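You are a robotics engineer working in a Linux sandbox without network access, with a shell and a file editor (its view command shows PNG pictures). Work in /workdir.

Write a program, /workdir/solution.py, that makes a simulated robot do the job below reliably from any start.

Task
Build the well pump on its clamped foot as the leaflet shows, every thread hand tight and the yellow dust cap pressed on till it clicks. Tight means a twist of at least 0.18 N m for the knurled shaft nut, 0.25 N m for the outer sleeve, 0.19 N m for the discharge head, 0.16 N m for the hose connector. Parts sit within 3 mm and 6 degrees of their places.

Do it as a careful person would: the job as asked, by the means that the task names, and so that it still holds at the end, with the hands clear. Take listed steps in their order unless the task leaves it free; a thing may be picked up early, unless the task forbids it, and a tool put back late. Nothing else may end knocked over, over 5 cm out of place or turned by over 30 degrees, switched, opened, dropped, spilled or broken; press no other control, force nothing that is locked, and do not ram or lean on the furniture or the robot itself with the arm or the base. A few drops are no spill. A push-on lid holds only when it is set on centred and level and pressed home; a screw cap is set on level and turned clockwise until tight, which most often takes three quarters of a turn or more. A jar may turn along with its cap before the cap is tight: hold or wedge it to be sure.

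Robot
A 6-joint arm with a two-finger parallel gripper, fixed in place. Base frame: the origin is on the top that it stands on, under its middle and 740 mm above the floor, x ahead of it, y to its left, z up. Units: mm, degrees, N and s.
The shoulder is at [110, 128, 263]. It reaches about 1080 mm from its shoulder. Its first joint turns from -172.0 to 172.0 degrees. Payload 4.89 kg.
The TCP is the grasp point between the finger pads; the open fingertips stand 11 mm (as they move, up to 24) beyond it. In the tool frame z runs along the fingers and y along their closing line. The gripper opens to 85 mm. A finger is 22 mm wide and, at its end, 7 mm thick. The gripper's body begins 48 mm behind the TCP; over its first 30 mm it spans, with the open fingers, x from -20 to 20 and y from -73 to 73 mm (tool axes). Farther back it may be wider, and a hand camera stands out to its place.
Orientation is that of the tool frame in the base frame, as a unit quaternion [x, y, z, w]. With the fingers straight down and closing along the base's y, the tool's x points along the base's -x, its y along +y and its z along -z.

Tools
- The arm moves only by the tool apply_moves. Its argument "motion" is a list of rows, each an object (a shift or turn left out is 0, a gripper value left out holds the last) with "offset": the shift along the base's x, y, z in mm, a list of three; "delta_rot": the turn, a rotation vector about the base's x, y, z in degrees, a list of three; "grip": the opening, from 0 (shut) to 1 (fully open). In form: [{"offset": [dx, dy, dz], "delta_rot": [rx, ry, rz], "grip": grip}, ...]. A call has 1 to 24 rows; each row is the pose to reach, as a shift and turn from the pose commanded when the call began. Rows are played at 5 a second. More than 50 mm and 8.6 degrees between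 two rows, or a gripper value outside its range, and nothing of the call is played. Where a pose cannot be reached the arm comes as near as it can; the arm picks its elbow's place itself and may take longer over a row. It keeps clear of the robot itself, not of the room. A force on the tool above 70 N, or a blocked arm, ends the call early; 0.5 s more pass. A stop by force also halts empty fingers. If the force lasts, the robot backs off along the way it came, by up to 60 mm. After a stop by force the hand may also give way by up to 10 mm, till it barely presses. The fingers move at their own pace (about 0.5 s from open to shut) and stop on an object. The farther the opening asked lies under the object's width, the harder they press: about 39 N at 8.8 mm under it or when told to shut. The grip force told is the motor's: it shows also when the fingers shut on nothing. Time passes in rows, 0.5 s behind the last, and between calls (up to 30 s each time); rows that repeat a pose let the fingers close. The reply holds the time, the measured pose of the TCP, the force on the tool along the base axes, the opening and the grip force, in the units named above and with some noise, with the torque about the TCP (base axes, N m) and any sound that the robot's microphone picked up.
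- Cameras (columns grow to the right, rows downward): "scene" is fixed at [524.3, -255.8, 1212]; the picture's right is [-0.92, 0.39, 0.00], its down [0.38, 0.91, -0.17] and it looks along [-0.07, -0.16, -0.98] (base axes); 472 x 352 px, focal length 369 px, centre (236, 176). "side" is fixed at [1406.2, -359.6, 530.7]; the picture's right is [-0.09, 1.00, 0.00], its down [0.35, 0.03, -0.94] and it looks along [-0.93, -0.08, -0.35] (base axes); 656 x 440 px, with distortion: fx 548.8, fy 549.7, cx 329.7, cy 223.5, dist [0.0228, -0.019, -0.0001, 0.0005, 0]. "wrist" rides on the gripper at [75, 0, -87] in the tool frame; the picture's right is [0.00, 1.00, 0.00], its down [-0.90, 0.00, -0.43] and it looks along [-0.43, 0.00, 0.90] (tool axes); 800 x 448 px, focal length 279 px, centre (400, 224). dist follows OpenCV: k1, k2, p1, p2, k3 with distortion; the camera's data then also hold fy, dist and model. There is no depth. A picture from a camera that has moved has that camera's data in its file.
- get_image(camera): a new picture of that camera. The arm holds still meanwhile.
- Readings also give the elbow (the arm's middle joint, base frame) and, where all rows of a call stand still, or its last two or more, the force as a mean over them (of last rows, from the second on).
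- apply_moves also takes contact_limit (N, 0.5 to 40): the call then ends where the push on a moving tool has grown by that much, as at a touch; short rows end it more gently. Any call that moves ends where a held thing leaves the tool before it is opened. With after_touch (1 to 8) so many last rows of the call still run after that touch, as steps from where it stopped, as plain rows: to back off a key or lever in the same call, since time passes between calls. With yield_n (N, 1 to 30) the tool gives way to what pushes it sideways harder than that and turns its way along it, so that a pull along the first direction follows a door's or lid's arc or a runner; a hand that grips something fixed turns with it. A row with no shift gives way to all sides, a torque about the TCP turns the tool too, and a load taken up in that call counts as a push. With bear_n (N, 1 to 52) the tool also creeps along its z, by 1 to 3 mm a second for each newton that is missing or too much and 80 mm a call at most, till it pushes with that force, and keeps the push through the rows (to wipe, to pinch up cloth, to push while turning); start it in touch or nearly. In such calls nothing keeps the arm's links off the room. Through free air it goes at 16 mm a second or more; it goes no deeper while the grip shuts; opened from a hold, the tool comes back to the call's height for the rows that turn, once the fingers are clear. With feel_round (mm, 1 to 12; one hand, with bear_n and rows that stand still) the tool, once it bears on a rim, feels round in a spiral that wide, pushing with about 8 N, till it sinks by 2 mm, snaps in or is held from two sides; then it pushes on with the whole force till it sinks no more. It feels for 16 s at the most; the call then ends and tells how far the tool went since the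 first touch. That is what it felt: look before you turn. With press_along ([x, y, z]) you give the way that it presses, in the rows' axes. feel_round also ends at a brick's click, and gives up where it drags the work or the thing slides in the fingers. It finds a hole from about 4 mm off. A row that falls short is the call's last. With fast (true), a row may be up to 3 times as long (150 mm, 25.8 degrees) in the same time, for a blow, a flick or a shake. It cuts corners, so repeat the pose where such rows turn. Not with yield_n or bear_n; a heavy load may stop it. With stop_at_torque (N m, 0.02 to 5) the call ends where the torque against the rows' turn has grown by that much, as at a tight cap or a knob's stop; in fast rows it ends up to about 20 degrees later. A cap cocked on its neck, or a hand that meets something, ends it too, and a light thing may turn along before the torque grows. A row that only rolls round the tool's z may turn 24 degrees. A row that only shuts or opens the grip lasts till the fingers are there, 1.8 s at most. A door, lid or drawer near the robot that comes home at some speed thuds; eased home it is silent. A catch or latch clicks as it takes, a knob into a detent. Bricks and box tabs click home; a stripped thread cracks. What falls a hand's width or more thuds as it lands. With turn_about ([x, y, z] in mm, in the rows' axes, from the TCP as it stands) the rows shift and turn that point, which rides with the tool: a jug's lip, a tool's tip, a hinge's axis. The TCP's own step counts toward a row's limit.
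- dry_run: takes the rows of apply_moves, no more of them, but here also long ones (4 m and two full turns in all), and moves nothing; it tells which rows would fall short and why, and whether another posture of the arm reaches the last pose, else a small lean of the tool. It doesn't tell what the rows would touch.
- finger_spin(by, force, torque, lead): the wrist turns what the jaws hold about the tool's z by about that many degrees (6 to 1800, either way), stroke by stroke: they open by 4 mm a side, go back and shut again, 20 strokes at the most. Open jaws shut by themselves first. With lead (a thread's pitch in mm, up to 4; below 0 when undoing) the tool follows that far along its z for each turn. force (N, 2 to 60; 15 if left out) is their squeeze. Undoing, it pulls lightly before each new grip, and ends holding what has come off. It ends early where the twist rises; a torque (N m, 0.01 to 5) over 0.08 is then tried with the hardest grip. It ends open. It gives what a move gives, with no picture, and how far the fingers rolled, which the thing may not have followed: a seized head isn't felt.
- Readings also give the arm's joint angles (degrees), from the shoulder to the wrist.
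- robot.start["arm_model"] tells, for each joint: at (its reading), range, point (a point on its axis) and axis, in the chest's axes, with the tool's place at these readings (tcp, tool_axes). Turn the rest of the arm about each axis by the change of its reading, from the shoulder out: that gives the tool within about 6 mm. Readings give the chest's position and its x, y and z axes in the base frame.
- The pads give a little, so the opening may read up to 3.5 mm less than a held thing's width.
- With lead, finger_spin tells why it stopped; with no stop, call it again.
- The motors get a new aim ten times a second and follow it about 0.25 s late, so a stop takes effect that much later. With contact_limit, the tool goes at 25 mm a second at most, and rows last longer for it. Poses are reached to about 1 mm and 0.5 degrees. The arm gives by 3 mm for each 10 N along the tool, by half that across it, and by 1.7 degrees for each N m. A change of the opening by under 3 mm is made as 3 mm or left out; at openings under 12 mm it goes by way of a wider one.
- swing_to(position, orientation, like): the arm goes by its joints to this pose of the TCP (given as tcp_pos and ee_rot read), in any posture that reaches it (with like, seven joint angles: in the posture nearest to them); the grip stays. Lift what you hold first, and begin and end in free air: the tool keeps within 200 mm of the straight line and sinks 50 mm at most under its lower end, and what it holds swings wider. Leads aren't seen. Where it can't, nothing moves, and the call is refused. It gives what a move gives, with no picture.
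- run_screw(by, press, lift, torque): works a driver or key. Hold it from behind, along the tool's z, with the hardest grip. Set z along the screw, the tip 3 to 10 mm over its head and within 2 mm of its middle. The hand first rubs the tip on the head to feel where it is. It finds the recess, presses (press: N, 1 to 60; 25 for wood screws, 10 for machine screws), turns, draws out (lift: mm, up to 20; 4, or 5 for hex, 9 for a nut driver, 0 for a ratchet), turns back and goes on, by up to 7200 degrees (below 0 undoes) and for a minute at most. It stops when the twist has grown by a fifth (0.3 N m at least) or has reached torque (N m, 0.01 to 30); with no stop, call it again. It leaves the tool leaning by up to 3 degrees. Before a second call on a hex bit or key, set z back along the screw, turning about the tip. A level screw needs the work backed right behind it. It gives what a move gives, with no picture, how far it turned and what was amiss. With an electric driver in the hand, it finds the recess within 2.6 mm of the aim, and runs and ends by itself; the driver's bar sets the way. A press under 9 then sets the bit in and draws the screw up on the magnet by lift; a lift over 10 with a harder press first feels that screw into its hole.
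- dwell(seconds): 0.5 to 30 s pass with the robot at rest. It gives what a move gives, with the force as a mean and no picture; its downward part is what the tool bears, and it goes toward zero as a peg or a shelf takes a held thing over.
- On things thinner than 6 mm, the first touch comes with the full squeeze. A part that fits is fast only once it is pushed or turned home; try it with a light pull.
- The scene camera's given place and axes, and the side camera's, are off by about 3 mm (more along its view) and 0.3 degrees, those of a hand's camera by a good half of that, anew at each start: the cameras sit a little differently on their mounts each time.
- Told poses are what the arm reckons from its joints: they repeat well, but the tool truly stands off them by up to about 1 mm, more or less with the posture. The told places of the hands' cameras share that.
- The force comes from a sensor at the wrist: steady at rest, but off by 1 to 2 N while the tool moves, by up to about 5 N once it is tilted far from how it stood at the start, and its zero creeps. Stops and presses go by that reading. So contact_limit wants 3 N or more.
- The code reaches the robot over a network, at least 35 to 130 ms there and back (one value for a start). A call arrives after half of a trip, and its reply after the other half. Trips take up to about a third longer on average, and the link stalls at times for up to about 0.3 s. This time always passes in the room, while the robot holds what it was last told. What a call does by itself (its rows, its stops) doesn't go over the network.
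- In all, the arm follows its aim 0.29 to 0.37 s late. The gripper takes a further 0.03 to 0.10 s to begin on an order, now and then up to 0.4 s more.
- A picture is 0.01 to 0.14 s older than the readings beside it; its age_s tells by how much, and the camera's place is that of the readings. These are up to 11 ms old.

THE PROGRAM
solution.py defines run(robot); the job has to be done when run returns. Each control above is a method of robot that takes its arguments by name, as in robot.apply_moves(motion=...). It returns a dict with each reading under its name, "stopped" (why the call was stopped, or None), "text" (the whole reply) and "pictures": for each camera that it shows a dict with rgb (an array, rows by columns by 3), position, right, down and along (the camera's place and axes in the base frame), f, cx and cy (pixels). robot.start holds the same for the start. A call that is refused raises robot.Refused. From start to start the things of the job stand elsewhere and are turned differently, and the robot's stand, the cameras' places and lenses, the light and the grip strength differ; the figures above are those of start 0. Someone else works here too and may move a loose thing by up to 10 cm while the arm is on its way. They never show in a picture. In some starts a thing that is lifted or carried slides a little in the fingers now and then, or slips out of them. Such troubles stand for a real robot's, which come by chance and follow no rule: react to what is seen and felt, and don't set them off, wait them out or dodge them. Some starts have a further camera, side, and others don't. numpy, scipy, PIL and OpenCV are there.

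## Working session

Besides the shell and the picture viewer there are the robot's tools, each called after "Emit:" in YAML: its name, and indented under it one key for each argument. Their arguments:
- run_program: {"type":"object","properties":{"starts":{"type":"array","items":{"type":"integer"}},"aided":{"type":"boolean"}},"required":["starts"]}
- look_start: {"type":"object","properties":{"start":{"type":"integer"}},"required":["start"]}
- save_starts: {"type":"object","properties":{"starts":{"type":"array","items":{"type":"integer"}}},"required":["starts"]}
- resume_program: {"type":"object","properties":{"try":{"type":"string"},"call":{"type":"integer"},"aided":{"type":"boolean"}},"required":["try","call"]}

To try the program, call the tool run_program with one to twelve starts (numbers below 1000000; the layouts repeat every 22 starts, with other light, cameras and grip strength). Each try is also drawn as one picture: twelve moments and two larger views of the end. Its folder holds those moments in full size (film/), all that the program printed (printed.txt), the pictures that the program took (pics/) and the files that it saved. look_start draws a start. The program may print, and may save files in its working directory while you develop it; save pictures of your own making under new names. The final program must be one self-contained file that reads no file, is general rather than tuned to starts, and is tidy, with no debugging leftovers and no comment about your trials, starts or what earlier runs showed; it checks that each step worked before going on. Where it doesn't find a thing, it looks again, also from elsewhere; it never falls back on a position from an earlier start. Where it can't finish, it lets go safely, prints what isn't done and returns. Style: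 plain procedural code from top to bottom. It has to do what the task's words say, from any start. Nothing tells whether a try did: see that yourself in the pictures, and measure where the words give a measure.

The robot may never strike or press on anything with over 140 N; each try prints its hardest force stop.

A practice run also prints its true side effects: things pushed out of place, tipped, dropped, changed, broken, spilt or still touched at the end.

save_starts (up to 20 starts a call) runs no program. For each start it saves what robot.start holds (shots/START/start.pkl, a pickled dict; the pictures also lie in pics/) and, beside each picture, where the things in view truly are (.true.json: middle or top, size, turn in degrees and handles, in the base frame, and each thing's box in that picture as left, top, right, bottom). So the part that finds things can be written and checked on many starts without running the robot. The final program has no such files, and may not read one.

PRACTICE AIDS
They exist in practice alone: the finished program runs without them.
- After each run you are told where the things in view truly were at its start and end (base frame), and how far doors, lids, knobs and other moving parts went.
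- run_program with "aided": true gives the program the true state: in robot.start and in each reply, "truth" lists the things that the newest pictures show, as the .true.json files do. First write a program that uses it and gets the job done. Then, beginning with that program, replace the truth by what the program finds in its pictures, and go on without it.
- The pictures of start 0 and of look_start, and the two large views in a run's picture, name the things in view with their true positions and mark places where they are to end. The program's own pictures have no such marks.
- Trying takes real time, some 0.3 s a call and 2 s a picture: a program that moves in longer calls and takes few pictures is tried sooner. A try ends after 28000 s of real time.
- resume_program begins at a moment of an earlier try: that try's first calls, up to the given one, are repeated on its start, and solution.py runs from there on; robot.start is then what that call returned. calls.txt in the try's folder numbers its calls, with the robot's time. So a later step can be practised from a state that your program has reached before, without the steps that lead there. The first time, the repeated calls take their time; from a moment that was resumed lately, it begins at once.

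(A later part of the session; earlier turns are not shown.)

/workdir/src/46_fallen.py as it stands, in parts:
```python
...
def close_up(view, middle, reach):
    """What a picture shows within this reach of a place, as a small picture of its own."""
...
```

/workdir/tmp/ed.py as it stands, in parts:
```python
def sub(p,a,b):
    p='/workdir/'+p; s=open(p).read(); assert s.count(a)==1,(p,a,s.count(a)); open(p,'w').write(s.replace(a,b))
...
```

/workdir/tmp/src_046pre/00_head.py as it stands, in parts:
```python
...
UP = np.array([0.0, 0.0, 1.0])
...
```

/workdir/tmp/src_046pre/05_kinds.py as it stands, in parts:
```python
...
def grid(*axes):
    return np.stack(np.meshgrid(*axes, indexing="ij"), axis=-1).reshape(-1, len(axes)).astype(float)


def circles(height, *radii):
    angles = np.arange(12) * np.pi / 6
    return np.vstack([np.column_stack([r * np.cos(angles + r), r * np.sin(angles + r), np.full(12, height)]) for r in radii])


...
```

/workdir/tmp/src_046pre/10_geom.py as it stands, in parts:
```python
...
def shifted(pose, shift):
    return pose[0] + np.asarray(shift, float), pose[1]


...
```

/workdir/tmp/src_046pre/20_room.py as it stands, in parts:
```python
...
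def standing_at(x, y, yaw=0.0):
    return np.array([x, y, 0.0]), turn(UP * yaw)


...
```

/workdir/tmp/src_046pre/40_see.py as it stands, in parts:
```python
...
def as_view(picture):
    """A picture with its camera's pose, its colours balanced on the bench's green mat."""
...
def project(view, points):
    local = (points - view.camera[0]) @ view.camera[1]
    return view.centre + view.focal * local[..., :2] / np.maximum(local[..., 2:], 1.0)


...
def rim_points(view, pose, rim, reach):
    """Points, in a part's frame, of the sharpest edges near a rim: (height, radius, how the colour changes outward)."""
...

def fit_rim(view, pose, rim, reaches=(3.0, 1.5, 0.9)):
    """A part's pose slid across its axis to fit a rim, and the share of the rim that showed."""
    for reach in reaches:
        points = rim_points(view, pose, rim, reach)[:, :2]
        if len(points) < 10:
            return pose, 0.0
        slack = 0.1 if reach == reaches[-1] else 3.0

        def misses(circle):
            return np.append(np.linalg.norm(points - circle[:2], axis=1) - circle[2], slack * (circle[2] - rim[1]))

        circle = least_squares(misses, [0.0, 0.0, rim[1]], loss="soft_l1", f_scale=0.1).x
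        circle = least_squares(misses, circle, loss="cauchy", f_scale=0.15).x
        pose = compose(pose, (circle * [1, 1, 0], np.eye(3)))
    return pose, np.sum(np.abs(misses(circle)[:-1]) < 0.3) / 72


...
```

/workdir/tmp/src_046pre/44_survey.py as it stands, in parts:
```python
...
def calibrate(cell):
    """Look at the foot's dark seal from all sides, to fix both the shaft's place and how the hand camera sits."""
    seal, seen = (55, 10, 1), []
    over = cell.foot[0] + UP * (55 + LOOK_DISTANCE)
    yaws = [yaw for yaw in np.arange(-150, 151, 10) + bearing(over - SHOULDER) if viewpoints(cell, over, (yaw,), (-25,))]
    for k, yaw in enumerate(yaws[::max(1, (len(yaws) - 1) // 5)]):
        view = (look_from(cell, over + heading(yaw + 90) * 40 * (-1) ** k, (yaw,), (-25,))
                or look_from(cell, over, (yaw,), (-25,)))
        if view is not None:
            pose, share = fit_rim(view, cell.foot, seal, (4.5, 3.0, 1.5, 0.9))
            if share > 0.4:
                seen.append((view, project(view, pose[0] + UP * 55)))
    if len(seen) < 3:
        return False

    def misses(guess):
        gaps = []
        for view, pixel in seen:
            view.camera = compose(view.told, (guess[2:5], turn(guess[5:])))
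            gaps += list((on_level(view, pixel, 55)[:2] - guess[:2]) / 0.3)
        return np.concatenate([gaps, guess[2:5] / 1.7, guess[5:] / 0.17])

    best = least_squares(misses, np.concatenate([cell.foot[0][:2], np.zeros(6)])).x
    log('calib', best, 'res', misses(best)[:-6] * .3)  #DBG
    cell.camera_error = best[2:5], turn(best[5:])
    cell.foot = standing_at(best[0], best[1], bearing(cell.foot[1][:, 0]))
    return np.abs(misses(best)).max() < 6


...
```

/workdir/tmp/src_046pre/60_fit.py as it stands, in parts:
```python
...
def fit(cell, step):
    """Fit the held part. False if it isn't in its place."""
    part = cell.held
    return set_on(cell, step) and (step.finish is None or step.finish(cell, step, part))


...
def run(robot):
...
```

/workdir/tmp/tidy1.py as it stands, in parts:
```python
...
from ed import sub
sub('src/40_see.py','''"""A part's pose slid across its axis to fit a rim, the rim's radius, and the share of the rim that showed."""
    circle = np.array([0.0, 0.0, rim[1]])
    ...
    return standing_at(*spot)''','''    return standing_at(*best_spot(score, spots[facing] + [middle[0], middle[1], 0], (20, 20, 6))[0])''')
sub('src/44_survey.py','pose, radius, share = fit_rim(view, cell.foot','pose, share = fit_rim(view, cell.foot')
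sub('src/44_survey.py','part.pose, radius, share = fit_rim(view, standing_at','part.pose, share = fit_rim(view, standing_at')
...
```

Emit:
run_program:
  starts: [164,165,167,168,169,170,171,173,174,175,176,177]

```text
start 164: the program ran to its end; ended at 2185 s after 1259 calls; force stops 0; side effects: none; picture: runs/046_start164/film.png
truly, at the start (base frame, mm): strainer ring middle [300.0, -240.0, 11.0], turned 35.0 degrees; stage impeller middle [691.0, -217.0, 5.0], turned -23.0 degrees; diffuser bowl middle [398.0, -267.0, 10.0], turned -51.0 degrees; stage impeller middle [631.0, -448.0, 5.0], turned 8.0 degrees; diffuser bowl middle [578.0, -297.0, 10.0], turned 64.0 degrees; stage impeller middle [611.0, -45.0, 5.0], turned -116.0 degrees; diffuser bowl middle [752.0, -369.0, 10.0], turned -55.0 degrees; stage impeller middle [633.0, -552.0, 5.0], turned -12.0 degrees; diffuser bowl middle [857.0, -304.0, 10.0], turned -1.0 degrees; bearing spider middle [777.0, -469.0, 6.0], turned 37.0 degrees; shaft bush middle [564.0, -378.0, 9.0], turned -86.0 degrees; valve poppet middle [453.0, -10.0, 17.0], turned -177.0 degrees; knurled shaft nut middle [513.0, -209.0, 5.0], turned 51.0 degrees; outer sleeve middle [282.0, 134.0, 30.0], turned 179.0 degrees; discharge head middle [502.0, 69.0, 18.0], turned 77.0 degrees; hose connector middle [557.0, -175.0, 16.0], turned 150.0 degrees
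truly, at the end (base frame, mm): strainer ring middle [431.0, -149.0, 33.0], turned 64.0 degrees; stage impeller middle [-477.0, 965.0, 20.0], turned 131.0 degrees; diffuser bowl middle [431.0, -148.0, 64.0], turned -22.0 degrees; stage impeller middle [432.0, -149.0, 79.0], turned 13.0 degrees; diffuser bowl middle [431.0, -149.0, 81.0], turned 64.0 degrees; stage impeller middle [432.0, -148.0, 62.0], turned -165.0 degrees; diffuser bowl middle [431.0, -148.0, 98.0], turned -56.0 degrees; stage impeller middle [432.0, -149.0, 96.0], turned 14.0 degrees; diffuser bowl middle [857.0, -304.0, 10.0], turned -1.0 degrees; bearing spider middle [777.0, -469.0, 6.0], turned 37.0 degrees; shaft bush middle [564.0, -378.0, 9.0], turned -86.0 degrees; valve poppet middle [453.0, -10.0, 17.0], turned -177.0 degrees; knurled shaft nut middle [513.0, -209.0, 5.0], turned 51.0 degrees; outer sleeve middle [282.0, 134.0, 30.0], turned 179.0 degrees; discharge head middle [502.0, 69.0, 18.0], turned 77.0 degrees; hose connector middle [557.0, -175.0, 16.0], turned 150.0 degrees

start 165: the program ran to its end; ended at 1309 s after 554 calls; force stops 0; side effects: none; picture: runs/046_start165/film.png
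truly, at the start (base frame, mm): strainer ring middle [229.0, -752.0, 11.0], turned -74.0 degrees; stage impeller middle [418.0, -860.0, 5.0], turned -87.0 degrees; diffuser bowl middle [420.0, -936.0, 10.0], turned -63.0 degrees; stage impeller middle [198.0, -357.0, 5.0], turned 100.0 degrees; diffuser bowl middle [156.0, -616.0, 10.0], turned -157.0 degrees; stage impeller middle [382.0, -793.0, 5.0], turned -97.0 degrees; diffuser bowl middle [298.0, -589.0, 10.0], turned -16.0 degrees; stage impeller middle [382.0, -611.0, 5.0], turned 118.0 degrees; diffuser bowl middle [227.0, -903.0, 10.0], turned 40.0 degrees; bearing spider middle [387.0, -502.0, 6.0], turned 45.0 degrees; shaft bush middle [382.0, -731.0, 9.0], turned 58.0 degrees; valve poppet middle [393.0, -84.0, 16.0], turned -3.0 degrees; knurled shaft nut middle [266.0, -321.0, 5.0], turned -98.0 degrees; outer sleeve middle [363.0, -315.0, 29.0], turned -47.0 degrees; discharge head middle [203.0, -172.0, 17.0], turned 107.0 degrees; hose connector middle [424.0, -162.0, 16.0], turned 135.0 degrees
truly, at the end (base frame, mm): strainer ring middle [300.0, -410.0, 33.0], turned -57.0 degrees; stage impeller middle [300.0, -410.0, 113.0], turned 152.0 degrees; diffuser bowl middle [300.0, -410.0, 115.0], turned 88.0 degrees; stage impeller middle [300.0, -410.0, 62.0], turned 89.0 degrees; diffuser bowl middle [300.0, -410.0, 81.0], turned -142.0 degrees; stage impeller middle [300.0, -410.0, 96.0], turned -30.0 degrees; diffuser bowl middle [300.0, -410.0, 64.0], turned -15.0 degrees; stage impeller middle [300.0, -410.0, 79.0], turned 90.0 degrees; diffuser bowl middle [300.0, -410.0, 98.0], turned -50.0 degrees; bearing spider middle [300.0, -410.0, 128.0], turned 42.0 degrees; shaft bush middle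 [300.0, -410.0, 134.0], turned 55.0 degrees; valve poppet middle [299.0, -409.0, 190.0], turned -62.0 degrees; knurled shaft nut middle [300.0, -410.0, 147.0], turned -71.0 degrees; outer sleeve middle [300.0, -410.0, 106.0], turned 149.0 degrees; discharge head middle [300.0, -410.0, 176.0], turned 58.0 degrees; hose connector middle [300.0, -410.0, 208.0], turned -9.0 degrees

start 167: the program ran to its end; ended at 1695 s after 732 calls; force stops 0; side effects: none; picture: runs/046_start167/film.png
truly, at the start (base frame, mm): strainer ring middle [341.0, -721.0, 11.0], turned 124.0 degrees; stage impeller middle [189.0, -683.0, 5.0], turned -89.0 degrees; diffuser bowl middle [462.0, -458.0, 10.0], turned 143.0 degrees; stage impeller middle [379.0, -332.0, 5.0], turned -54.0 degrees; diffuser bowl middle [249.0, -281.0, 10.0], turned 115.0 degrees; stage impeller middle [482.0, -654.0, 5.0], turned 117.0 degrees; diffuser bowl middle [321.0, -817.0, 10.0], turned -72.0 degrees; stage impeller middle [494.0, -807.0, 5.0], turned -112.0 degrees; diffuser bowl middle [244.0, -613.0, 10.0], turned 7.0 degrees; bearing spider middle [376.0, -519.0, 6.0], turned 119.0 degrees; shaft bush middle [471.0, -528.0, 9.0], turned -44.0 degrees; valve poppet middle [343.0, -87.0, 16.0], turned 151.0 degrees; knurled shaft nut middle [150.0, -354.0, 5.0], turned -39.0 degrees; outer sleeve middle [467.0, -324.0, 29.0], turned 78.0 degrees; discharge head middle [466.0, -212.0, 17.0], turned -55.0 degrees; hose connector middle [231.0, -496.0, 16.0], turned -26.0 degrees
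truly, at the end (base frame, mm): strainer ring middle [300.0, -410.0, 33.0], turned 123.0 degrees; stage impeller middle [300.0, -410.0, 79.0], turned -90.0 degrees; diffuser bowl middle [300.0, -410.0, 81.0], turned 124.0 degrees; stage impeller middle [300.0, -410.0, 62.0], turned 30.0 degrees; diffuser bowl middle [300.0, -410.0, 64.0], turned 125.0 degrees; stage impeller middle [300.0, -410.0, 96.0], turned 90.0 degrees; diffuser bowl middle [299.0, -410.0, 115.0], turned -15.0 degrees; stage impeller middle [300.0, -410.0, 113.0], turned -30.0 degrees; diffuser bowl middle [299.0, -410.0, 98.0], turned 16.0 degrees; bearing spider middle [300.0, -410.0, 128.0], turned 83.0 degrees; shaft bush middle [300.0, -409.0, 134.0], turned -65.0 degrees; valve poppet middle [299.0, -409.0, 190.0], turned 120.0 degrees; knurled shaft nut middle [300.0, -410.0, 147.0], turned -61.0 degrees; outer sleeve middle [300.0, -410.0, 106.0], turned 58.0 degrees; discharge head middle [300.0, -410.0, 176.0], turned 77.0 degrees; hose connector middle [300.0, -410.0, 208.0], turned -12.0 degrees

start 168: the program ran to its end; ended at 1509 s after 638 calls; force stops 0; side effects: none; picture: runs/046_start168/film.png
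truly, at the start (base frame, mm): strainer ring middle [261.0, -517.0, 11.0], turned 12.0 degrees; stage impeller middle [461.0, -516.0, 5.0], turned -50.0 degrees; diffuser bowl middle [319.0, -784.0, 10.0], turned 84.0 degrees; stage impeller middle [191.0, -659.0, 5.0], turned -39.0 degrees; diffuser bowl middle [367.0, -667.0, 10.0], turned -92.0 degrees; stage impeller middle [490.0, -431.0, 5.0], turned 165.0 degrees; diffuser bowl middle [191.0, -778.0, 10.0], turned 55.0 degrees; stage impeller middle [346.0, -920.0, 5.0], turned -52.0 degrees; diffuser bowl middle [371.0, -580.0, 10.0], turned 12.0 degrees; bearing spider middle [438.0, -908.0, 6.0], turned 22.0 degrees; shaft bush middle [417.0, -371.0, 9.0], turned 90.0 degrees; valve poppet middle [238.0, -384.0, 16.0], turned -88.0 degrees; knurled shaft nut middle [136.0, -492.0, 5.0], turned 63.0 degrees; outer sleeve middle [242.0, -221.0, 29.0], turned -77.0 degrees; discharge head middle [119.0, -342.0, 17.0], turned -159.0 degrees; hose connector middle [393.0, -115.0, 16.0], turned -83.0 degrees
truly, at the end (base frame, mm): strainer ring middle [300.0, -410.0, 33.0], turned 11.0 degrees; stage impeller middle [300.0, -410.0, 79.0], turned -92.0 degrees; diffuser bowl middle [300.0, -411.0, 98.0], turned 123.0 degrees; stage impeller middle [300.0, -410.0, 96.0], turned -31.0 degrees; diffuser bowl middle [300.0, -410.0, 81.0], turned -95.0 degrees; stage impeller middle [300.0, -410.0, 62.0], turned 148.0 degrees; diffuser bowl middle [300.0, -410.0, 115.0], turned 66.0 degrees; stage impeller middle [300.0, -410.0, 113.0], turned 89.0 degrees; diffuser bowl middle [300.0, -410.0, 64.0], turned 9.0 degrees; bearing spider middle [300.0, -410.0, 128.0], turned 135.0 degrees; shaft bush middle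 [300.0, -409.0, 134.0], turned 68.0 degrees; valve poppet middle [300.0, -410.0, 190.0], turned -15.0 degrees; knurled shaft nut middle [300.0, -410.0, 147.0], turned 161.0 degrees; outer sleeve middle [300.0, -410.0, 106.0], turned 26.0 degrees; discharge head middle [300.0, -410.0, 176.0], turned -125.0 degrees; hose connector middle [300.0, -410.0, 208.0], turned -56.0 degrees

start 169: the program ran to its end; ended at 1319 s after 568 calls; force stops 0; side effects: none; picture: runs/046_start169/film.png
truly, at the start (base frame, mm): strainer ring middle [502.0, -166.0, 11.0], turned 84.0 degrees; stage impeller middle [650.0, -609.0, 5.0], turned -48.0 degrees; diffuser bowl middle [637.0, -168.0, 10.0], turned 178.0 degrees; stage impeller middle [809.0, -598.0, 5.0], turned 134.0 degrees; diffuser bowl middle [637.0, -321.0, 10.0], turned 36.0 degrees; stage impeller middle [598.0, -435.0, 5.0], turned 49.0 degrees; diffuser bowl middle [573.0, -504.0, 10.0], turned -131.0 degrees; stage impeller middle [492.0, -376.0, 5.0], turned -83.0 degrees; diffuser bowl middle [681.0, -408.0, 10.0], turned -25.0 degrees; bearing spider middle [753.0, -245.0, 6.0], turned 13.0 degrees; shaft bush middle [451.0, -321.0, 9.0], turned 92.0 degrees; valve poppet middle [441.0, -84.0, 17.0], turned -70.0 degrees; knurled shaft nut middle [343.0, -320.0, 5.0], turned -148.0 degrees; outer sleeve middle [258.0, -188.0, 30.0], turned 164.0 degrees; discharge head middle [551.0, -80.0, 18.0], turned -109.0 degrees; hose connector middle [395.0, -280.0, 16.0], turned 17.0 degrees
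truly, at the end (base frame, mm): strainer ring middle [432.0, -219.0, 33.0], turned 7.0 degrees; stage impeller middle [432.0, -219.0, 96.0], turned -105.0 degrees; diffuser bowl middle [432.0, -219.0, 64.0], turned 162.0 degrees; stage impeller middle [432.0, -219.0, 113.0], turned -105.0 degrees; diffuser bowl middle [432.0, -219.0, 81.0], turned 34.0 degrees; stage impeller middle [431.0, -219.0, 79.0], turned 70.0 degrees; diffuser bowl middle [432.0, -219.0, 115.0], turned -132.0 degrees; stage impeller middle [432.0, -219.0, 62.0], turned -107.0 degrees; diffuser bowl middle [432.0, -220.0, 98.0], turned -42.0 degrees; bearing spider middle [432.0, -219.0, 128.0], turned -3.0 degrees; shaft bush middle [431.0, -219.0, 134.0], turned 106.0 degrees; valve poppet middle [432.0, -219.0, 190.0], turned -56.0 degrees; knurled shaft nut middle [431.0, -219.0, 147.0], turned 170.0 degrees; outer sleeve middle [431.0, -219.0, 106.0], turned 84.0 degrees; discharge head middle [431.0, -219.0, 176.0], turned -129.0 degrees; hose connector middle [431.0, -219.0, 208.0], turned 92.0 degrees

start 170: the program ran to its end; ended at 1431 s after 670 calls; force stops 0; side effects: none; picture: runs/046_start170/film.png
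truly, at the start (base frame, mm): strainer ring middle [389.0, -257.0, 11.0], turned -157.0 degrees; stage impeller middle [236.0, -566.0, 5.0], turned -47.0 degrees; diffuser bowl middle [424.0, -554.0, 10.0], turned 159.0 degrees; stage impeller middle [450.0, -430.0, 5.0], turned 100.0 degrees; diffuser bowl middle [192.0, -383.0, 10.0], turned -113.0 degrees; stage impeller middle [367.0, -673.0, 5.0], turned -113.0 degrees; diffuser bowl middle [194.0, -677.0, 10.0], turned 41.0 degrees; stage impeller middle [420.0, -831.0, 5.0], turned 129.0 degrees; diffuser bowl middle [272.0, -766.0, 10.0], turned -100.0 degrees; bearing spider middle [492.0, -715.0, 6.0], turned -10.0 degrees; shaft bush middle [310.0, -491.0, 9.0], turned -61.0 degrees; valve poppet middle [153.0, -239.0, 16.0], turned 0.0 degrees; knurled shaft nut middle [372.0, -147.0, 5.0], turned -6.0 degrees; outer sleeve middle [326.0, -406.0, 29.0], turned 3.0 degrees; discharge head middle [383.0, -48.0, 17.0], turned -7.0 degrees; hose connector middle [502.0, -334.0, 16.0], turned -38.0 degrees
truly, at the end (base frame, mm): strainer ring middle [300.0, -311.0, 33.0], turned 158.0 degrees; stage impeller middle [300.0, -310.0, 79.0], turned -30.0 degrees; diffuser bowl middle [300.0, -310.0, 81.0], turned 158.0 degrees; stage impeller middle [300.0, -310.0, 62.0], turned 88.0 degrees; diffuser bowl middle [300.0, -310.0, 64.0], turned -99.0 degrees; stage impeller middle [300.0, -310.0, 96.0], turned -91.0 degrees; diffuser bowl middle [300.0, -310.0, 98.0], turned 54.0 degrees; stage impeller middle [300.0, -310.0, 113.0], turned -151.0 degrees; diffuser bowl middle [300.0, -310.0, 115.0], turned -88.0 degrees; bearing spider middle [300.0, -309.0, 128.0], turned 31.0 degrees; shaft bush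 middle [300.0, -309.0, 134.0], turned -51.0 degrees; valve poppet middle [300.0, -310.0, 190.0], turned 8.0 degrees; knurled shaft nut middle [300.0, -310.0, 147.0], turned -50.0 degrees; outer sleeve middle [300.0, -310.0, 106.0], turned 53.0 degrees; discharge head middle [300.0, -310.0, 176.0], turned -60.0 degrees; hose connector middle [300.0, -310.0, 208.0], turned -42.0 degrees

start 171: the program ran to its end; ended at 1385 s after 597 calls; force stops 0; side effects: none; picture: runs/046_start171/film.png
truly, at the start (base frame, mm): strainer ring middle [617.0, -153.0, 11.0], turned 143.0 degrees; stage impeller middle [384.0, 72.0, 5.0], turned 8.0 degrees; diffuser bowl middle [604.0, -10.0, 10.0], turned -20.0 degrees; stage impeller middle [899.0, -226.0, 5.0], turned 11.0 degrees; diffuser bowl middle [462.0, 78.0, 10.0], turned 102.0 degrees; stage impeller middle [934.0, -34.0, 5.0], turned 82.0 degrees; diffuser bowl middle [818.0, -224.0, 10.0], turned -175.0 degrees; stage impeller middle [755.0, -103.0, 5.0], turned 3.0 degrees; diffuser bowl middle [704.0, 44.0, 10.0], turned 81.0 degrees; bearing spider middle [847.0, -51.0, 6.0], turned -78.0 degrees; shaft bush middle [1022.0, -29.0, 9.0], turned 3.0 degrees; valve poppet middle [532.0, -31.0, 17.0], turned -128.0 degrees; knurled shaft nut middle [418.0, -185.0, 5.0], turned 100.0 degrees; outer sleeve middle [416.0, -84.0, 30.0], turned 85.0 degrees; discharge head middle [269.0, -23.0, 18.0], turned 9.0 degrees; hose connector middle [300.0, -165.0, 16.0], turned -38.0 degrees
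truly, at the end (base frame, mm): strainer ring middle [511.0, -100.0, 33.0], turned 143.0 degrees; stage impeller middle [510.0, -100.0, 62.0], turned 1.0 degrees; diffuser bowl middle [510.0, -100.0, 64.0], turned -50.0 degrees; stage impeller middle [510.0, -100.0, 96.0], turned -61.0 degrees; diffuser bowl middle [510.0, -100.0, 81.0], turned 86.0 degrees; stage impeller middle [510.0, -100.0, 113.0], turned 118.0 degrees; diffuser bowl middle [510.0, -100.0, 115.0], turned -178.0 degrees; stage impeller middle [510.0, -100.0, 79.0], turned 1.0 degrees; diffuser bowl middle [510.0, -100.0, 98.0], turned 64.0 degrees; bearing spider middle [510.0, -100.0, 128.0], turned -95.0 degrees; shaft bush middle [510.0, -100.0, 134.0], turned 86.0 degrees; valve poppet middle [510.0, -100.0, 190.0], turned -162.0 degrees; knurled shaft nut middle [510.0, -100.0, 147.0], turned 111.0 degrees; outer sleeve middle [510.0, -100.0, 106.0], turned 139.0 degrees; discharge head middle [510.0, -100.0, 176.0], turned 33.0 degrees; hose connector middle [510.0, -100.0, 208.0], turned 35.0 degrees

start 173: the program ran to its end; ended at 1349 s after 606 calls; force stops 0; side effects: none; picture: runs/046_start173/film.png
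truly, at the start (base frame, mm): strainer ring middle [595.0, -532.0, 11.0], turned -159.0 degrees; stage impeller middle [333.0, -273.0, 5.0], turned 20.0 degrees; diffuser bowl middle [547.0, -323.0, 10.0], turned 97.0 degrees; stage impeller middle [834.0, -394.0, 5.0], turned -123.0 degrees; diffuser bowl middle [471.0, -132.0, 10.0], turned 176.0 degrees; stage impeller middle [641.0, -386.0, 5.0], turned -130.0 degrees; diffuser bowl middle [685.0, -622.0, 10.0], turned -24.0 degrees; stage impeller middle [720.0, -265.0, 5.0], turned 109.0 degrees; diffuser bowl middle [745.0, -357.0, 10.0], turned -12.0 degrees; bearing spider middle [551.0, -454.0, 6.0], turned -134.0 degrees; shaft bush middle [547.0, -176.0, 9.0], turned 30.0 degrees; valve poppet middle [401.0, -66.0, 17.0], turned -145.0 degrees; knurled shaft nut middle [586.0, -235.0, 5.0], turned -132.0 degrees; outer sleeve middle [543.0, -65.0, 30.0], turned -165.0 degrees; discharge head middle [210.0, -245.0, 18.0], turned 171.0 degrees; hose connector middle [363.0, -125.0, 16.0], turned -153.0 degrees
truly, at the end (base frame, mm): strainer ring middle [432.0, -219.0, 33.0], turned -158.0 degrees; stage impeller middle [432.0, -219.0, 62.0], turned -45.0 degrees; diffuser bowl middle [432.0, -219.0, 81.0], turned 97.0 degrees; stage impeller middle [432.0, -219.0, 113.0], turned -45.0 degrees; diffuser bowl middle [432.0, -219.0, 64.0], turned 57.0 degrees; stage impeller middle [431.0, -219.0, 79.0], turned -165.0 degrees; diffuser bowl middle [432.0, -219.0, 115.0], turned -98.0 degrees; stage impeller middle [432.0, -219.0, 96.0], turned 76.0 degrees; diffuser bowl middle [432.0, -219.0, 98.0], turned 3.0 degrees; bearing spider middle [432.0, -219.0, 128.0], turned -135.0 degrees; shaft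 bush middle [432.0, -219.0, 134.0], turned 13.0 degrees; valve poppet middle [431.0, -219.0, 190.0], turned -159.0 degrees; knurled shaft nut middle [431.0, -219.0, 147.0], turned -152.0 degrees; outer sleeve middle [431.0, -219.0, 106.0], turned 57.0 degrees; discharge head middle [431.0, -219.0, 176.0], turned 118.0 degrees; hose connector middle [431.0, -219.0, 208.0], turned -23.0 degrees

start 174: the program ran to its end; ended at 3616 s after 2138 calls; force stops 1, the hardest at 70 N; side effects: none; picture: runs/046_start174/film.png
truly, at the start (base frame, mm): strainer ring middle [308.0, -297.0, 11.0], turned 27.0 degrees; stage impeller middle [342.0, -661.0, 5.0], turned -86.0 degrees; diffuser bowl middle [410.0, -368.0, 10.0], turned -167.0 degrees; stage impeller middle [418.0, -469.0, 5.0], turned -121.0 degrees; diffuser bowl middle [210.0, -733.0, 10.0], turned 109.0 degrees; stage impeller middle [182.0, -445.0, 5.0], turned 105.0 degrees; diffuser bowl middle [175.0, -863.0, 10.0], turned -132.0 degrees; stage impeller middle [428.0, -668.0, 5.0], turned 44.0 degrees; diffuser bowl middle [307.0, -575.0, 10.0], turned 7.0 degrees; bearing spider middle [153.0, -573.0, 6.0], turned -179.0 degrees; shaft bush middle [273.0, -756.0, 9.0], turned -22.0 degrees; valve poppet middle [325.0, -200.0, 16.0], turned -129.0 degrees; knurled shaft nut middle [360.0, -84.0, 5.0], turned -139.0 degrees; outer sleeve middle [469.0, -247.0, 29.0], turned 69.0 degrees; discharge head middle [73.0, -333.0, 17.0], turned -124.0 degrees; hose connector middle [381.0, -580.0, 16.0], turned -158.0 degrees
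truly, at the end (base frame, mm):

start 175: the program ran to its end; ended at 2106 s after 1139 calls; force stops 0; side effects: none; picture: runs/046_start175/film.png
truly, at the start (base frame, mm): strainer ring middle [615.0, -186.0, 11.0], turned 142.0 degrees; stage impeller middle [553.0, 62.0, 5.0], turned 114.0 degrees; diffuser bowl middle [721.0, -183.0, 10.0], turned -93.0 degrees; stage impeller middle [614.0, -94.0, 5.0], turned -115.0 degrees; diffuser bowl middle [748.0, 98.0, 10.0], turned -43.0 degrees; stage impeller middle [895.0, -50.0, 5.0], turned 18.0 degrees; diffuser bowl middle [718.0, -61.0, 10.0], turned -59.0 degrees; stage impeller middle [820.0, -44.0, 5.0], turned 21.0 degrees; diffuser bowl middle [1000.0, -46.0, 10.0], turned -59.0 degrees; bearing spider middle [596.0, -284.0, 6.0], turned -76.0 degrees; shaft bush middle [893.0, -223.0, 9.0], turned 136.0 degrees; valve poppet middle [613.0, -27.0, 17.0], turned 159.0 degrees; knurled shaft nut middle [416.0, -148.0, 5.0], turned 83.0 degrees; outer sleeve middle [452.0, -251.0, 30.0], turned 41.0 degrees; discharge head middle [184.0, -87.0, 18.0], turned -156.0 degrees; hose connector middle [480.0, -34.0, 16.0], turned -113.0 degrees
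truly, at the end (base frame, mm): strainer ring middle [510.0, -100.0, 33.0], turned 141.0 degrees; stage impeller middle [510.0, -100.0, 79.0], turned 118.0 degrees; diffuser bowl middle [510.0, -99.0, 81.0], turned -95.0 degrees; stage impeller middle [510.0, -100.0, 62.0], turned -112.0 degrees; diffuser bowl middle [510.0, -100.0, 98.0], turned -74.0 degrees; stage impeller middle [510.0, -100.0, 113.0], turned 58.0 degrees; diffuser bowl middle [510.0, -100.0, 64.0], turned -60.0 degrees; stage impeller middle [510.0, -100.0, 96.0], turned 0.0 degrees; diffuser bowl middle [511.0, -100.0, 115.0], turned 28.0 degrees; bearing spider middle [510.0, -100.0, 128.0], turned -167.0 degrees; shaft bush middle [510.0, -100.0, 134.0], turned -166.0 degrees; valve poppet middle [613.0, -27.0, 17.0], turned 159.0 degrees; knurled shaft nut middle [510.0, -100.0, 147.0], turned -63.0 degrees; outer sleeve middle [757.0, -152.0, 62.0], turned 100.0 degrees; discharge head middle [184.0, -87.0, 18.0], turned -156.0 degrees; hose connector middle [274.0, -316.0, 16.0], turned -54.0 degrees

start 176: the program ran to its end; ended at 1324 s after 564 calls; force stops 0; side effects: none; picture: runs/046_start176/film.png
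truly, at the start (base frame, mm): strainer ring middle [631.0, -478.0, 11.0], turned -64.0 degrees; stage impeller middle [460.0, -353.0, 5.0], turned -10.0 degrees; diffuser bowl middle [414.0, -485.0, 10.0], turned 84.0 degrees; stage impeller middle [421.0, -268.0, 5.0], turned 22.0 degrees; diffuser bowl middle [357.0, -370.0, 10.0], turned 25.0 degrees; stage impeller middle [525.0, -499.0, 5.0], turned -146.0 degrees; diffuser bowl middle [407.0, -654.0, 10.0], turned -60.0 degrees; stage impeller middle [570.0, -586.0, 5.0], turned 144.0 degrees; diffuser bowl middle [529.0, -838.0, 10.0], turned 61.0 degrees; bearing spider middle [644.0, -810.0, 6.0], turned 80.0 degrees; shaft bush middle [719.0, -732.0, 9.0], turned 76.0 degrees; valve poppet middle [232.0, -257.0, 17.0], turned -82.0 degrees; knurled shaft nut middle [115.0, -305.0, 5.0], turned -1.0 degrees; outer sleeve middle [123.0, -504.0, 30.0], turned -168.0 degrees; discharge head middle [16.0, -294.0, 18.0], turned 171.0 degrees; hose connector middle [341.0, -558.0, 16.0], turned -56.0 degrees
truly, at the end (base frame, mm): strainer ring middle [290.0, -432.0, 33.0], turned -96.0 degrees; stage impeller middle [290.0, -431.0, 62.0], turned -47.0 degrees; diffuser bowl middle [291.0, -432.0, 81.0], turned 81.0 degrees; stage impeller middle [290.0, -431.0, 79.0], turned 13.0 degrees; diffuser bowl middle [290.0, -432.0, 64.0], turned -68.0 degrees; stage impeller middle [290.0, -431.0, 96.0], turned -166.0 degrees; diffuser bowl middle [291.0, -432.0, 98.0], turned -65.0 degrees; stage impeller middle [290.0, -432.0, 113.0], turned 135.0 degrees; diffuser bowl middle [290.0, -432.0, 115.0], turned -80.0 degrees; bearing spider middle [290.0, -431.0, 128.0], turned -170.0 degrees; shaft bush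 middle [290.0, -431.0, 134.0], turned 171.0 degrees; valve poppet middle [290.0, -432.0, 190.0], turned -83.0 degrees; knurled shaft nut middle [290.0, -431.0, 147.0], turned 50.0 degrees; outer sleeve middle [290.0, -431.0, 106.0], turned -60.0 degrees; discharge head middle [290.0, -431.0, 176.0], turned 119.0 degrees; hose connector middle [290.0, -431.0, 208.0], turned 19.0 degrees

start 177: the program ran to its end; ended at 274 s after 181 calls; force stops 0; side effects: none; picture: runs/046_start177/film.png
truly, at the start (base frame, mm): strainer ring middle [633.0, -300.0, 11.0], turned -42.0 degrees; stage impeller middle [383.0, -359.0, 5.0], turned -46.0 degrees; diffuser bowl middle [269.0, -315.0, 10.0], turned 38.0 degrees; stage impeller middle [430.0, -481.0, 5.0], turned 144.0 degrees; diffuser bowl middle [401.0, -174.0, 10.0], turned -79.0 degrees; stage impeller middle [561.0, -414.0, 5.0], turned -65.0 degrees; diffuser bowl middle [685.0, -384.0, 10.0], turned 76.0 degrees; stage impeller middle [517.0, -517.0, 5.0], turned 129.0 degrees; diffuser bowl middle [463.0, -311.0, 10.0], turned 47.0 degrees; bearing spider middle [614.0, -520.0, 6.0], turned -30.0 degrees; shaft bush middle [421.0, -569.0, 9.0], turned 170.0 degrees; valve poppet middle [375.0, -23.0, 17.0], turned 122.0 degrees; knurled shaft nut middle [402.0, -420.0, 5.0], turned 122.0 degrees; outer sleeve middle [213.0, -182.0, 30.0], turned -51.0 degrees; discharge head middle [295.0, -76.0, 18.0], turned -104.0 degrees; hose connector middle [183.0, -377.0, 16.0], turned 51.0 degrees
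truly, at the end (base frame, mm): strainer ring middle [633.0, -300.0, 11.0], turned -42.0 degrees; stage impeller middle [383.0, -359.0, 5.0], turned -46.0 degrees; diffuser bowl middle [269.0, -315.0, 10.0], turned 38.0 degrees; stage impeller middle [430.0, -481.0, 5.0], turned 144.0 degrees; diffuser bowl middle [401.0, -174.0, 10.0], turned -79.0 degrees; stage impeller middle [561.0, -414.0, 5.0], turned -65.0 degrees; diffuser bowl middle [685.0, -384.0, 10.0], turned 76.0 degrees; stage impeller middle [517.0, -517.0, 5.0], turned 129.0 degrees; diffuser bowl middle [463.0, -311.0, 10.0], turned 47.0 degrees; bearing spider middle [614.0, -520.0, 6.0], turned -30.0 degrees; shaft bush middle [421.0, -569.0, 9.0], turned 170.0 degrees; valve poppet middle [375.0, -23.0, 17.0], turned 122.0 degrees; knurled shaft nut middle [402.0, -420.0, 5.0], turned 122.0 degrees; outer sleeve middle [213.0, -182.0, 30.0], turned -51.0 degrees; discharge head middle [295.0, -76.0, 18.0], turned -104.0 degrees; hose connector middle [183.0, -377.0, 16.0], turned 51.0 degrees
```

```bash
cd /workdir && ./sm 046 && ./pr 046_start177 170 | head -70
```

```text
046_start164: retries 12 lost impeller  early  | Stopped: the stage impeller couldn't be fitted. Not fitted: stage impe
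046_start165: retries 0 lost  early  | The pump is built.
046_start167: retries 2 lost sleeve head  early  | The pump is built.
046_start168: retries 1 lost impeller  early  | The pump is built.
046_start169: retries 0 lost  early connector  | The pump is built.
046_start170: retries 1 lost  early poppet sleeve  | The pump is built.
046_start171: retries 0 lost  early sleeve  | The pump is built.
046_start173: retries 2 lost  early  | The pump is built.
046_start174: retries 11 lost nut nut nut  early  | Stopped: the knurled shaft nut couldn't be fitted. Not fitted: knurled
046_start175: retries 18 lost bowl nut  early connector  | Stopped: the outer sleeve couldn't be fitted. Not fitted: outer sleeve
046_start176: retries 0 lost  early  | The pump is built.
046_start177: retries 0 lost  early  | Stopped: the pump's foot wasn't found. Not fitted: strainer ring, stag
things 17 [ 413.08 -359.78   10.  ] leaflet [ 263.08 -518.48    0.  ] 135.75
foot 0.94 [ 328.65 -260.9   135.  ]
foot 0.79 [ 315.21 -248.39  135.  ]
foot 0.73 [ 340.88 -276.1   135.  ]
foot 0.96 [ 326.79 -260.72  136.  ]
foot 0.79 [ 339.71 -275.37  135.52]
foot 0.72 [ 353.19 -262.04   41.48]
Traceback (most recent call last):
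  File "solution.py", line 1833, in run
    take_stock(cell)
    ~~~~~~~~~~^^^^^^
  File "solution.py", line 903, in take_stock
    raise Unfinished("the pump's foot wasn't found")
<run_path>.Unfinished: the pump's foot wasn't found
Stopped: the pump's foot wasn't found. Not fitted: strainer ring, stage impeller, diffuser bowl, stage impeller, diffuser bowl, stage impeller, diffuser bowl, stage impel
```

View /workdir/runs/046_start177/film.png

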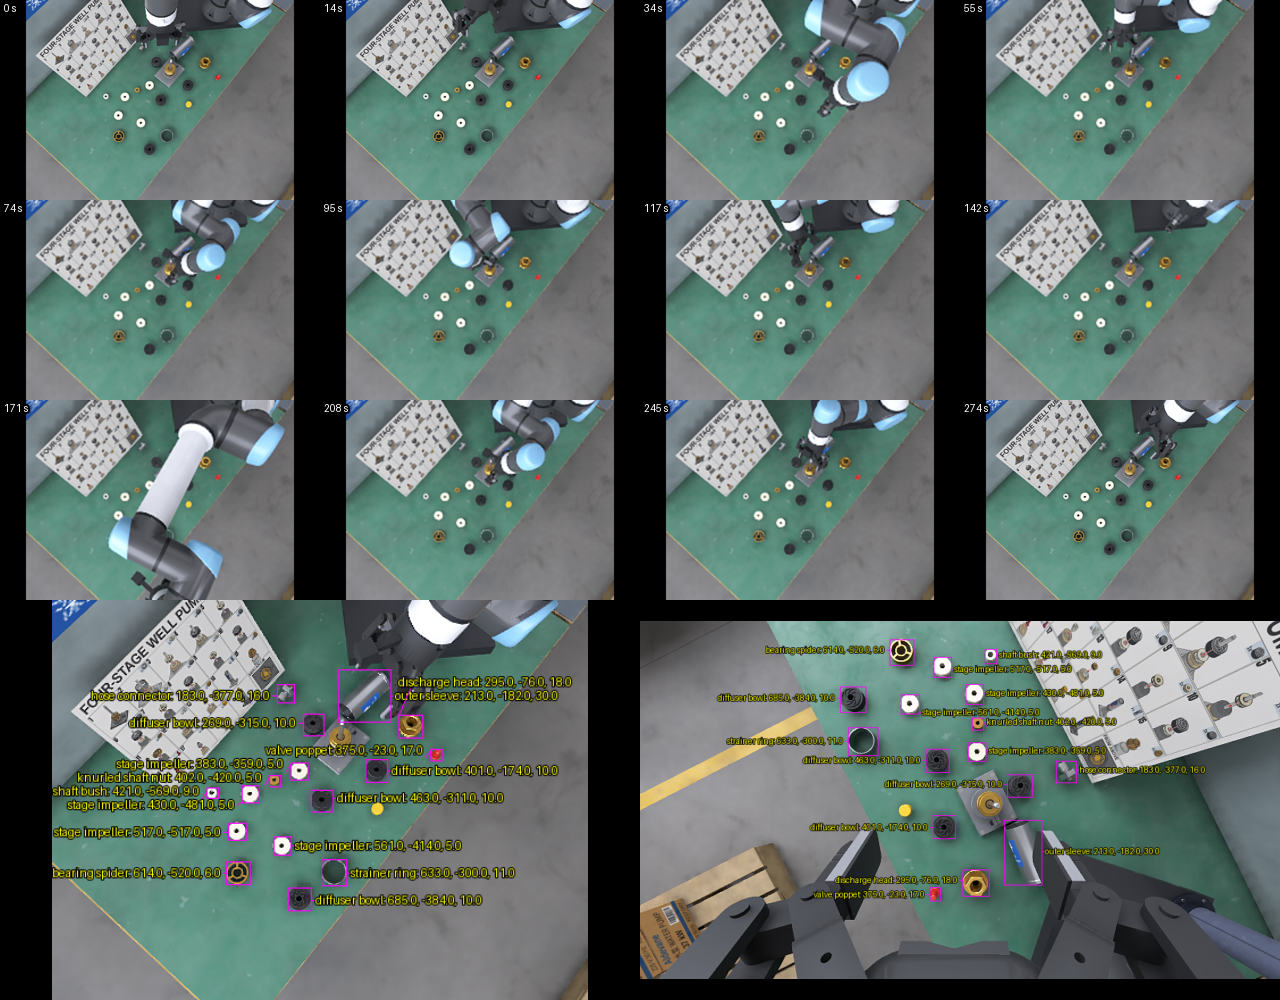

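```bash
cd /workdir && ls runs/046_start177/pics | tr '\n' ' '; echo; grep -n "get_image" runs/046_start177/calls.txt | head -50 | cut -c1-100; cat runs/046_start177/pics/$(ls runs/046_start177/pics | grep json | sed -n 15p)
```

```text
000_scene.json 000_scene.png 000_side.json 000_side.png 000_wrist.json 000_wrist.png 006_wrist.json 006_wrist.png 011_wrist.json 011_wrist.png 012_scene.json 012_scene.png 017_wrist.json 017_wrist.png 021_wrist.json 021_wrist.png 025_wrist.json 025_wrist.png 028_wrist.json 028_wrist.png 032_wrist.json 032_wrist.png 037_wrist.json 037_wrist.png 041_wrist.json 041_wrist.png 045_wrist.json 045_wrist.png 048_wrist.json 048_wrist.png 052_wrist.json 052_wrist.png 055_wrist.json 055_wrist.png 059_wrist.json 059_wrist.png 064_wrist.json 064_wrist.png 068_wrist.json 068_wrist.png 071_wrist.json 071_wrist.png 075_wrist.json 075_wrist.png 078_wrist.json 078_wrist.png 082_wrist.json 082_wrist.png 087_wrist.json 087_wrist.png 091_wrist.json 091_wrist.png 094_wrist.json 094_wrist.png 098_wrist.json 098_wrist.png 101_wrist.json 101_wrist.png 105_wrist.json 105_wrist.png 108_wrist.json 108_wrist.png 112_wrist.json 112_wrist.png 115_wrist.json 115_wrist.png 119_wrist.json 119_wrist.png 122_wrist.json 122_wrist.png 125_wrist.json 125_wrist.png 129_wrist.json 129_wrist.png 132_wrist.json 132_wrist.png 135_wrist.json 135_wrist.png 139_wrist.json 139_wrist.png 142_wrist.json 142_wrist.png 145_wrist.json 145_wrist.png 150_wrist.json 150_wrist.png 153_wrist.json 153_wrist.png 157_wrist.json 157_wrist.png 160_wrist.json 160_wrist.png 163_wrist.json 163_wrist.png 167_wrist.json 167_wrist.png 172_wrist.json 172_wrist.png 175_wrist.json 175_wrist.png 178_wrist.json 178_wrist.png 182_wrist.json 182_wrist.png 185_wrist.json 185_wrist.png 188_wrist.json 188_wrist.png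 193_wrist.json 193_wrist.png 196_wrist.json 196_wrist.png 200_wrist.json 200_wrist.png 203_wrist.json 203_wrist.png 206_wrist.json 206_wrist.png 209_wrist.json 209_wrist.png 
5:5 6.8 s get_image
9:9 14.4 s get_image
10:10 14.5 s get_image
14:14 25.2 s get_image
17:17 29.7 s get_image
20:20 33.7 s get_image
23:23 37.0 s get_image
26:26 41.4 s get_image
30:30 49.7 s get_image
33:33 56.2 s get_image
36:36 60.1 s get_image
39:39 63.8 s get_image
42:42 67.5 s get_image
45:45 71.2 s get_image
48:48 75.0 s get_image
52:52 85.0 s get_image
55:55 89.0 s get_image
58:58 92.6 s get_image
61:61 96.3 s get_image
64:64 100.0 s get_image
67:67 103.9 s get_image
71:71 114.4 s get_image
74:74 118.5 s get_image
77:77 122.4 s get_image
80:80 126.3 s get_image
83:83 130.1 s get_image
86:86 134.4 s get_image
89:89 138.9 s get_image
92:92 142.7 s get_image
95:95 148.6 s get_image
98:98 152.2 s get_image
101:101 155.4 s get_image
104:104 158.7 s get_image
107:107 162.7 s get_image
110:110 166.0 s get_image
113:113 169.2 s get_image
116:116 172.6 s get_image
119:119 175.9 s get_image
122:122 179.1 s get_image
126:126 190.5 s get_image
129:129 194.4 s get_image
132:132 198.0 s get_image
135:135 201.7 s get_image
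138:138 205.4 s get_image
141:141 209.3 s get_image
145:145 219.6 s get_image
148:148 223.7 s get_image
151:151 227.5 s get_image
154:154 231.4 s get_image
157:157 235.3 s get_image
{"position": [368.2, -264.8, 289.9], "right": [0.9971, -0.0761, -0.001], "down": [-0.0761, -0.997, 0.0127], "along": [-0.0019, -0.0126, -0.9999], "f": 279.1, "cx": 400.0, "cy": 224.0, "age_s": 0.05}
```

```bash
cd /workdir && cat > tmp/cal177.py <<'E'
import sys,glob,json,numpy as np,cv2
exec(''.join(l for f in sorted(glob.glob('src/*.py')) for l in open(f) if '#DBG' not in l))
def load(p):
    d=json.load(open(p[:-4]+'.json')); d['rgb']=cv2.imread(p)[...,::-1]; return as_view(d)
P=sorted(glob.glob('runs/046_start177/pics/*_wrist.png'))[9:15]
foot=standing_at(328.65,-260.9,135)
ims=[]
for p in P:
    v=load(p)
    pose,share=fit_rim(v,foot,(55,10,1),(4.5,3.0,1.5,0.9))
    print(p[-14:],v.camera[0],pose[0].round(1),round(share,2))
    v.open=np.ones(v.rgb.shape[:2],bool)
    c=close_up(v,foot[0]+UP*55,35)
    im=cv2.resize(np.clip(c.rgb,0,255).astype(np.uint8),(423,423),interpolation=cv2.INTER_CUBIC)
    for q in project(c,pose[0]+circles(55,10)): cv2.circle(im,tuple((q*3+1).astype(int)),2,(255,0,0),-1)
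    ims.append(im)
cv2.imwrite('tmp/v.png',np.vstack([np.hstack(ims[:3]),np.hstack(ims[3:])])[...,::-1])
E
python3 tmp/cal177.py
```

```text
/041_wrist.png [ 318.1 -300.3  289.8] [ 329.4 -261.6    0. ] 0.19
/045_wrist.png [ 303.5 -230.   289.9] [ 329.  -259.9    0. ] 0.17
/048_wrist.png [ 368.2 -264.8  289.9] [ 331.8 -264.8    0. ] 0.25
/052_wrist.png [ 301.3 -290.1  290.1] [ 329.4 -261.8    0. ] 0.29
/055_wrist.png [ 325.2 -220.5  290. ] [ 323.9 -260.5    0. ] 0.25
/059_wrist.png [ 361.8 -282.   290.3] [ 325.8 -256.8    0. ] 0.76
```

View /workdir/tmp/v.png

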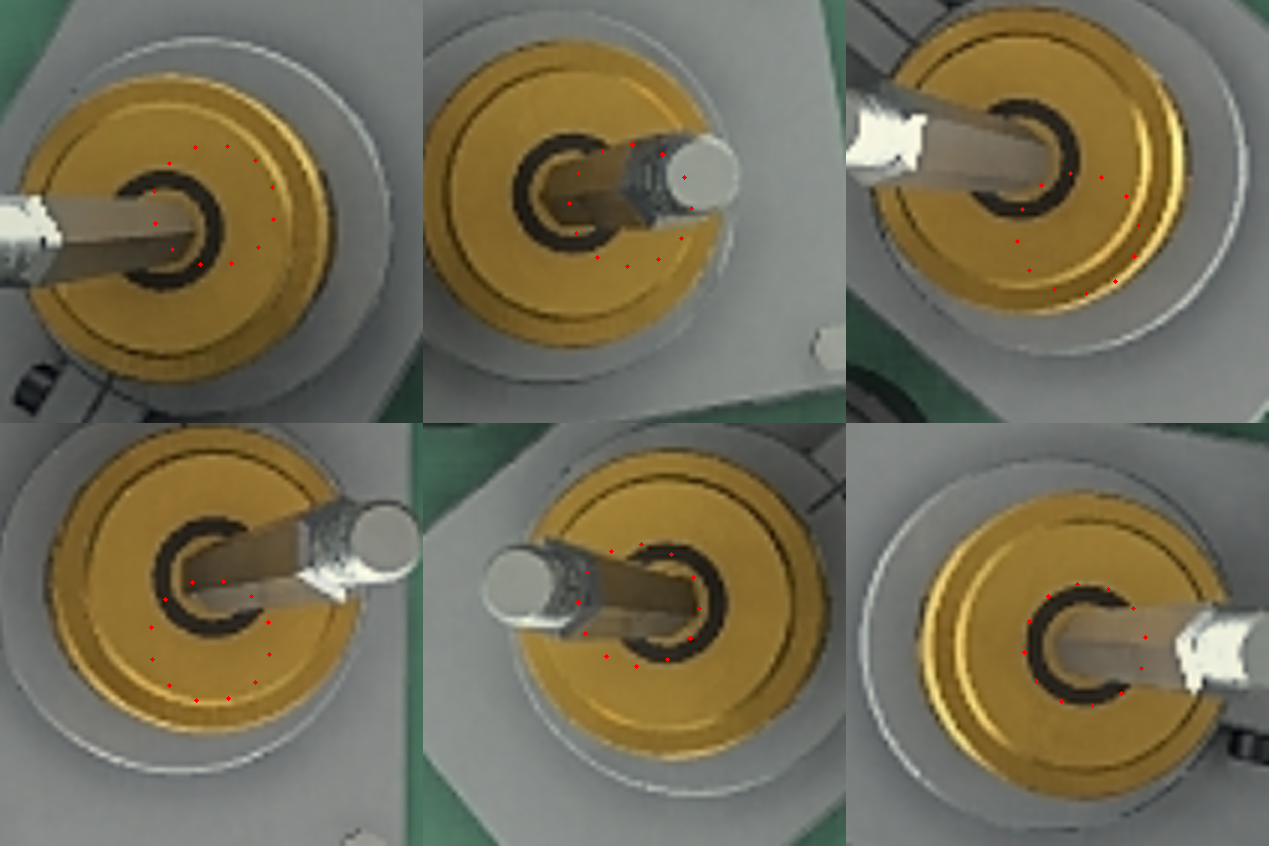

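```bash
cd /workdir && cat > tmp/e1.py <<'E'
import sys; sys.path.insert(0,'/workdir/tmp')
from ed import *
sub('src/44_survey.py','''            pose, share = fit_rim(view, cell.foot, seal, (4.5, 3.0, 1.5, 0.9))
''','''            pose, share = max((fit_rim(view, shifted(cell.foot, nudge), seal) for nudge in nudges), key=lambda fit: fit[1])
''')
sub('src/44_survey.py','''    seal, seen = (55, 10, 1), []
''','''    seal, seen, nudges = (55, 10, 1), [], grid(range(-12, 13, 4), range(-12, 13, 4), (0,))
''')
sub('src/40_see.py','''def fit_rim(view, pose, rim, reaches=(3.0, 1.5, 0.9)):''','''def fit_rim(view, pose, rim):''')
sub('src/40_see.py','''    for reach in reaches:
        points = rim_points(view, pose, rim, reach)[:, :2]
        if len(points) < 10:
            return pose, 0.0
        slack = 0.1 if reach == reaches[-1] else 3.0
''','''    for reach, slack in ((3.0, 3.0), (1.5, 3.0), (0.9, 0.1)):
        points = rim_points(view, pose, rim, reach)[:, :2]
        if len(points) < 10:
            return pose, 0.0
''')
E
python3 tmp/e1.py; grep -n "fit_rim" src/*.py ex/dbg.py
cat > tmp/calall.py <<'E'
import sys,glob,json,re,time,numpy as np,cv2
from multiprocessing import Pool
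exec(''.join(l for f in sorted(glob.glob('src/*.py')) for l in open(f) if '#DBG' not in l))
def load(p):
    d=json.load(open(p[:-4]+'.json')); d['rgb']=cv2.imread(p)[...,::-1]; return as_view(d)
nudges=grid(range(-12, 13, 4), range(-12, 13, 4), (0,))
def job(run):
    t=open(run+'/printed.txt').read()
    m=re.search(r'foot [\d.]+ \[([^\]]*)\]',t)
    if not m: return run
    x,y,a=map(float,m.group(1).split()); foot=standing_at(x,y,a)
    out=[];t0=time.time()
    for p in sorted(glob.glob(run+'/pics/*_wrist.png'))[7:24]:
        pos=np.array(json.load(open(p[:-4]+'.json'))['position'])
        if abs(pos[2]-290)>2 or np.hypot(pos[0]-x,pos[1]-y)>45: continue
        v=load(p)
        pose,share=max((fit_rim(v,shifted(foot,n),(55,10,1)) for n in nudges),key=lambda f:f[1])
        out.append((*pose[0][:2],share))
        if len(out)==6: break
    out=np.array(out); c=out[:,:2].mean(0)
    return '%s n%d rough off %.1f spread %.1f share %.2f  %.1fs'%(run[5:],len(out),np.hypot(*(c-[x,y])),np.linalg.norm(out[:,:2]-c,axis=1).max(),out[:,2].min(),(time.time()-t0)/len(out))
with Pool(2) as P:
    for s in P.imap(job,sorted(glob.glob('runs/04[46]_*'))): print(s,flush=True)
E
timeout 500 python3 tmp/calall.py
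```

```text
src/40_see.py:102:def fit_rim(view, pose, rim):
src/44_survey.py:72:            pose, share = max((fit_rim(view, shifted(cell.foot, nudge), seal) for nudge in nudges), key=lambda fit: fit[1])
src/44_survey.py:146:        part.pose, share = fit_rim(view, standing_at(*part.pose[0][:2]), part.kind.rim)
src/55_handle.py:49:    seen, share = fit_rim(view, part.pose, part.kind.rim)
044_start152 n6 rough off 3.7 spread 0.6 share 0.75  0.6s
044_start153 n6 rough off 0.7 spread 0.9 share 0.76  0.6s
044_start154 n6 rough off 2.9 spread 1.4 share 0.76  0.6s
044_start155 n6 rough off 1.8 spread 2.0 share 0.74  0.6s
044_start156 n6 rough off 3.9 spread 1.5 share 0.76  0.6s
044_start157 n6 rough off 6.4 spread 2.1 share 0.74  0.6s
044_start158 n6 rough off 3.1 spread 2.7 share 0.72  0.6s
044_start159 n6 rough off 2.7 spread 1.9 share 0.76  0.6s
044_start160 n6 rough off 6.4 spread 2.5 share 0.74  0.6s
044_start161 n6 rough off 2.1 spread 2.6 share 0.75  0.6s
044_start162 n6 rough off 0.9 spread 1.5 share 0.78  0.6s
044_start163 n6 rough off 2.2 spread 1.7 share 0.75  0.6s
046_start164 n6 rough off 1.2 spread 2.1 share 0.75  0.6s
046_start165 n6 rough off 1.0 spread 2.3 share 0.75  0.7s
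046_start167 n6 rough off 3.3 spread 2.6 share 0.75  0.7s
046_start168 n6 rough off 1.1 spread 2.0 share 0.75  0.7s
046_start169 n6 rough off 3.9 spread 2.1 share 0.76  0.7s
046_start170 n6 rough off 1.1 spread 1.0 share 0.76  0.7s
046_start171 n6 rough off 1.4 spread 0.8 share 0.75  0.7s
046_start173 n6 rough off 4.2 spread 3.2 share 0.74  0.8s
046_start174 n6 rough off 3.4 spread 2.6 share 0.76  0.8s
046_start175 n6 rough off 7.0 spread 2.1 share 0.78  0.7s
046_start176 n6 rough off 0.8 spread 1.7 share 0.75  0.7s
046_start177 n6 rough off 8.3 spread 3.3 share 0.76  0.8s
```

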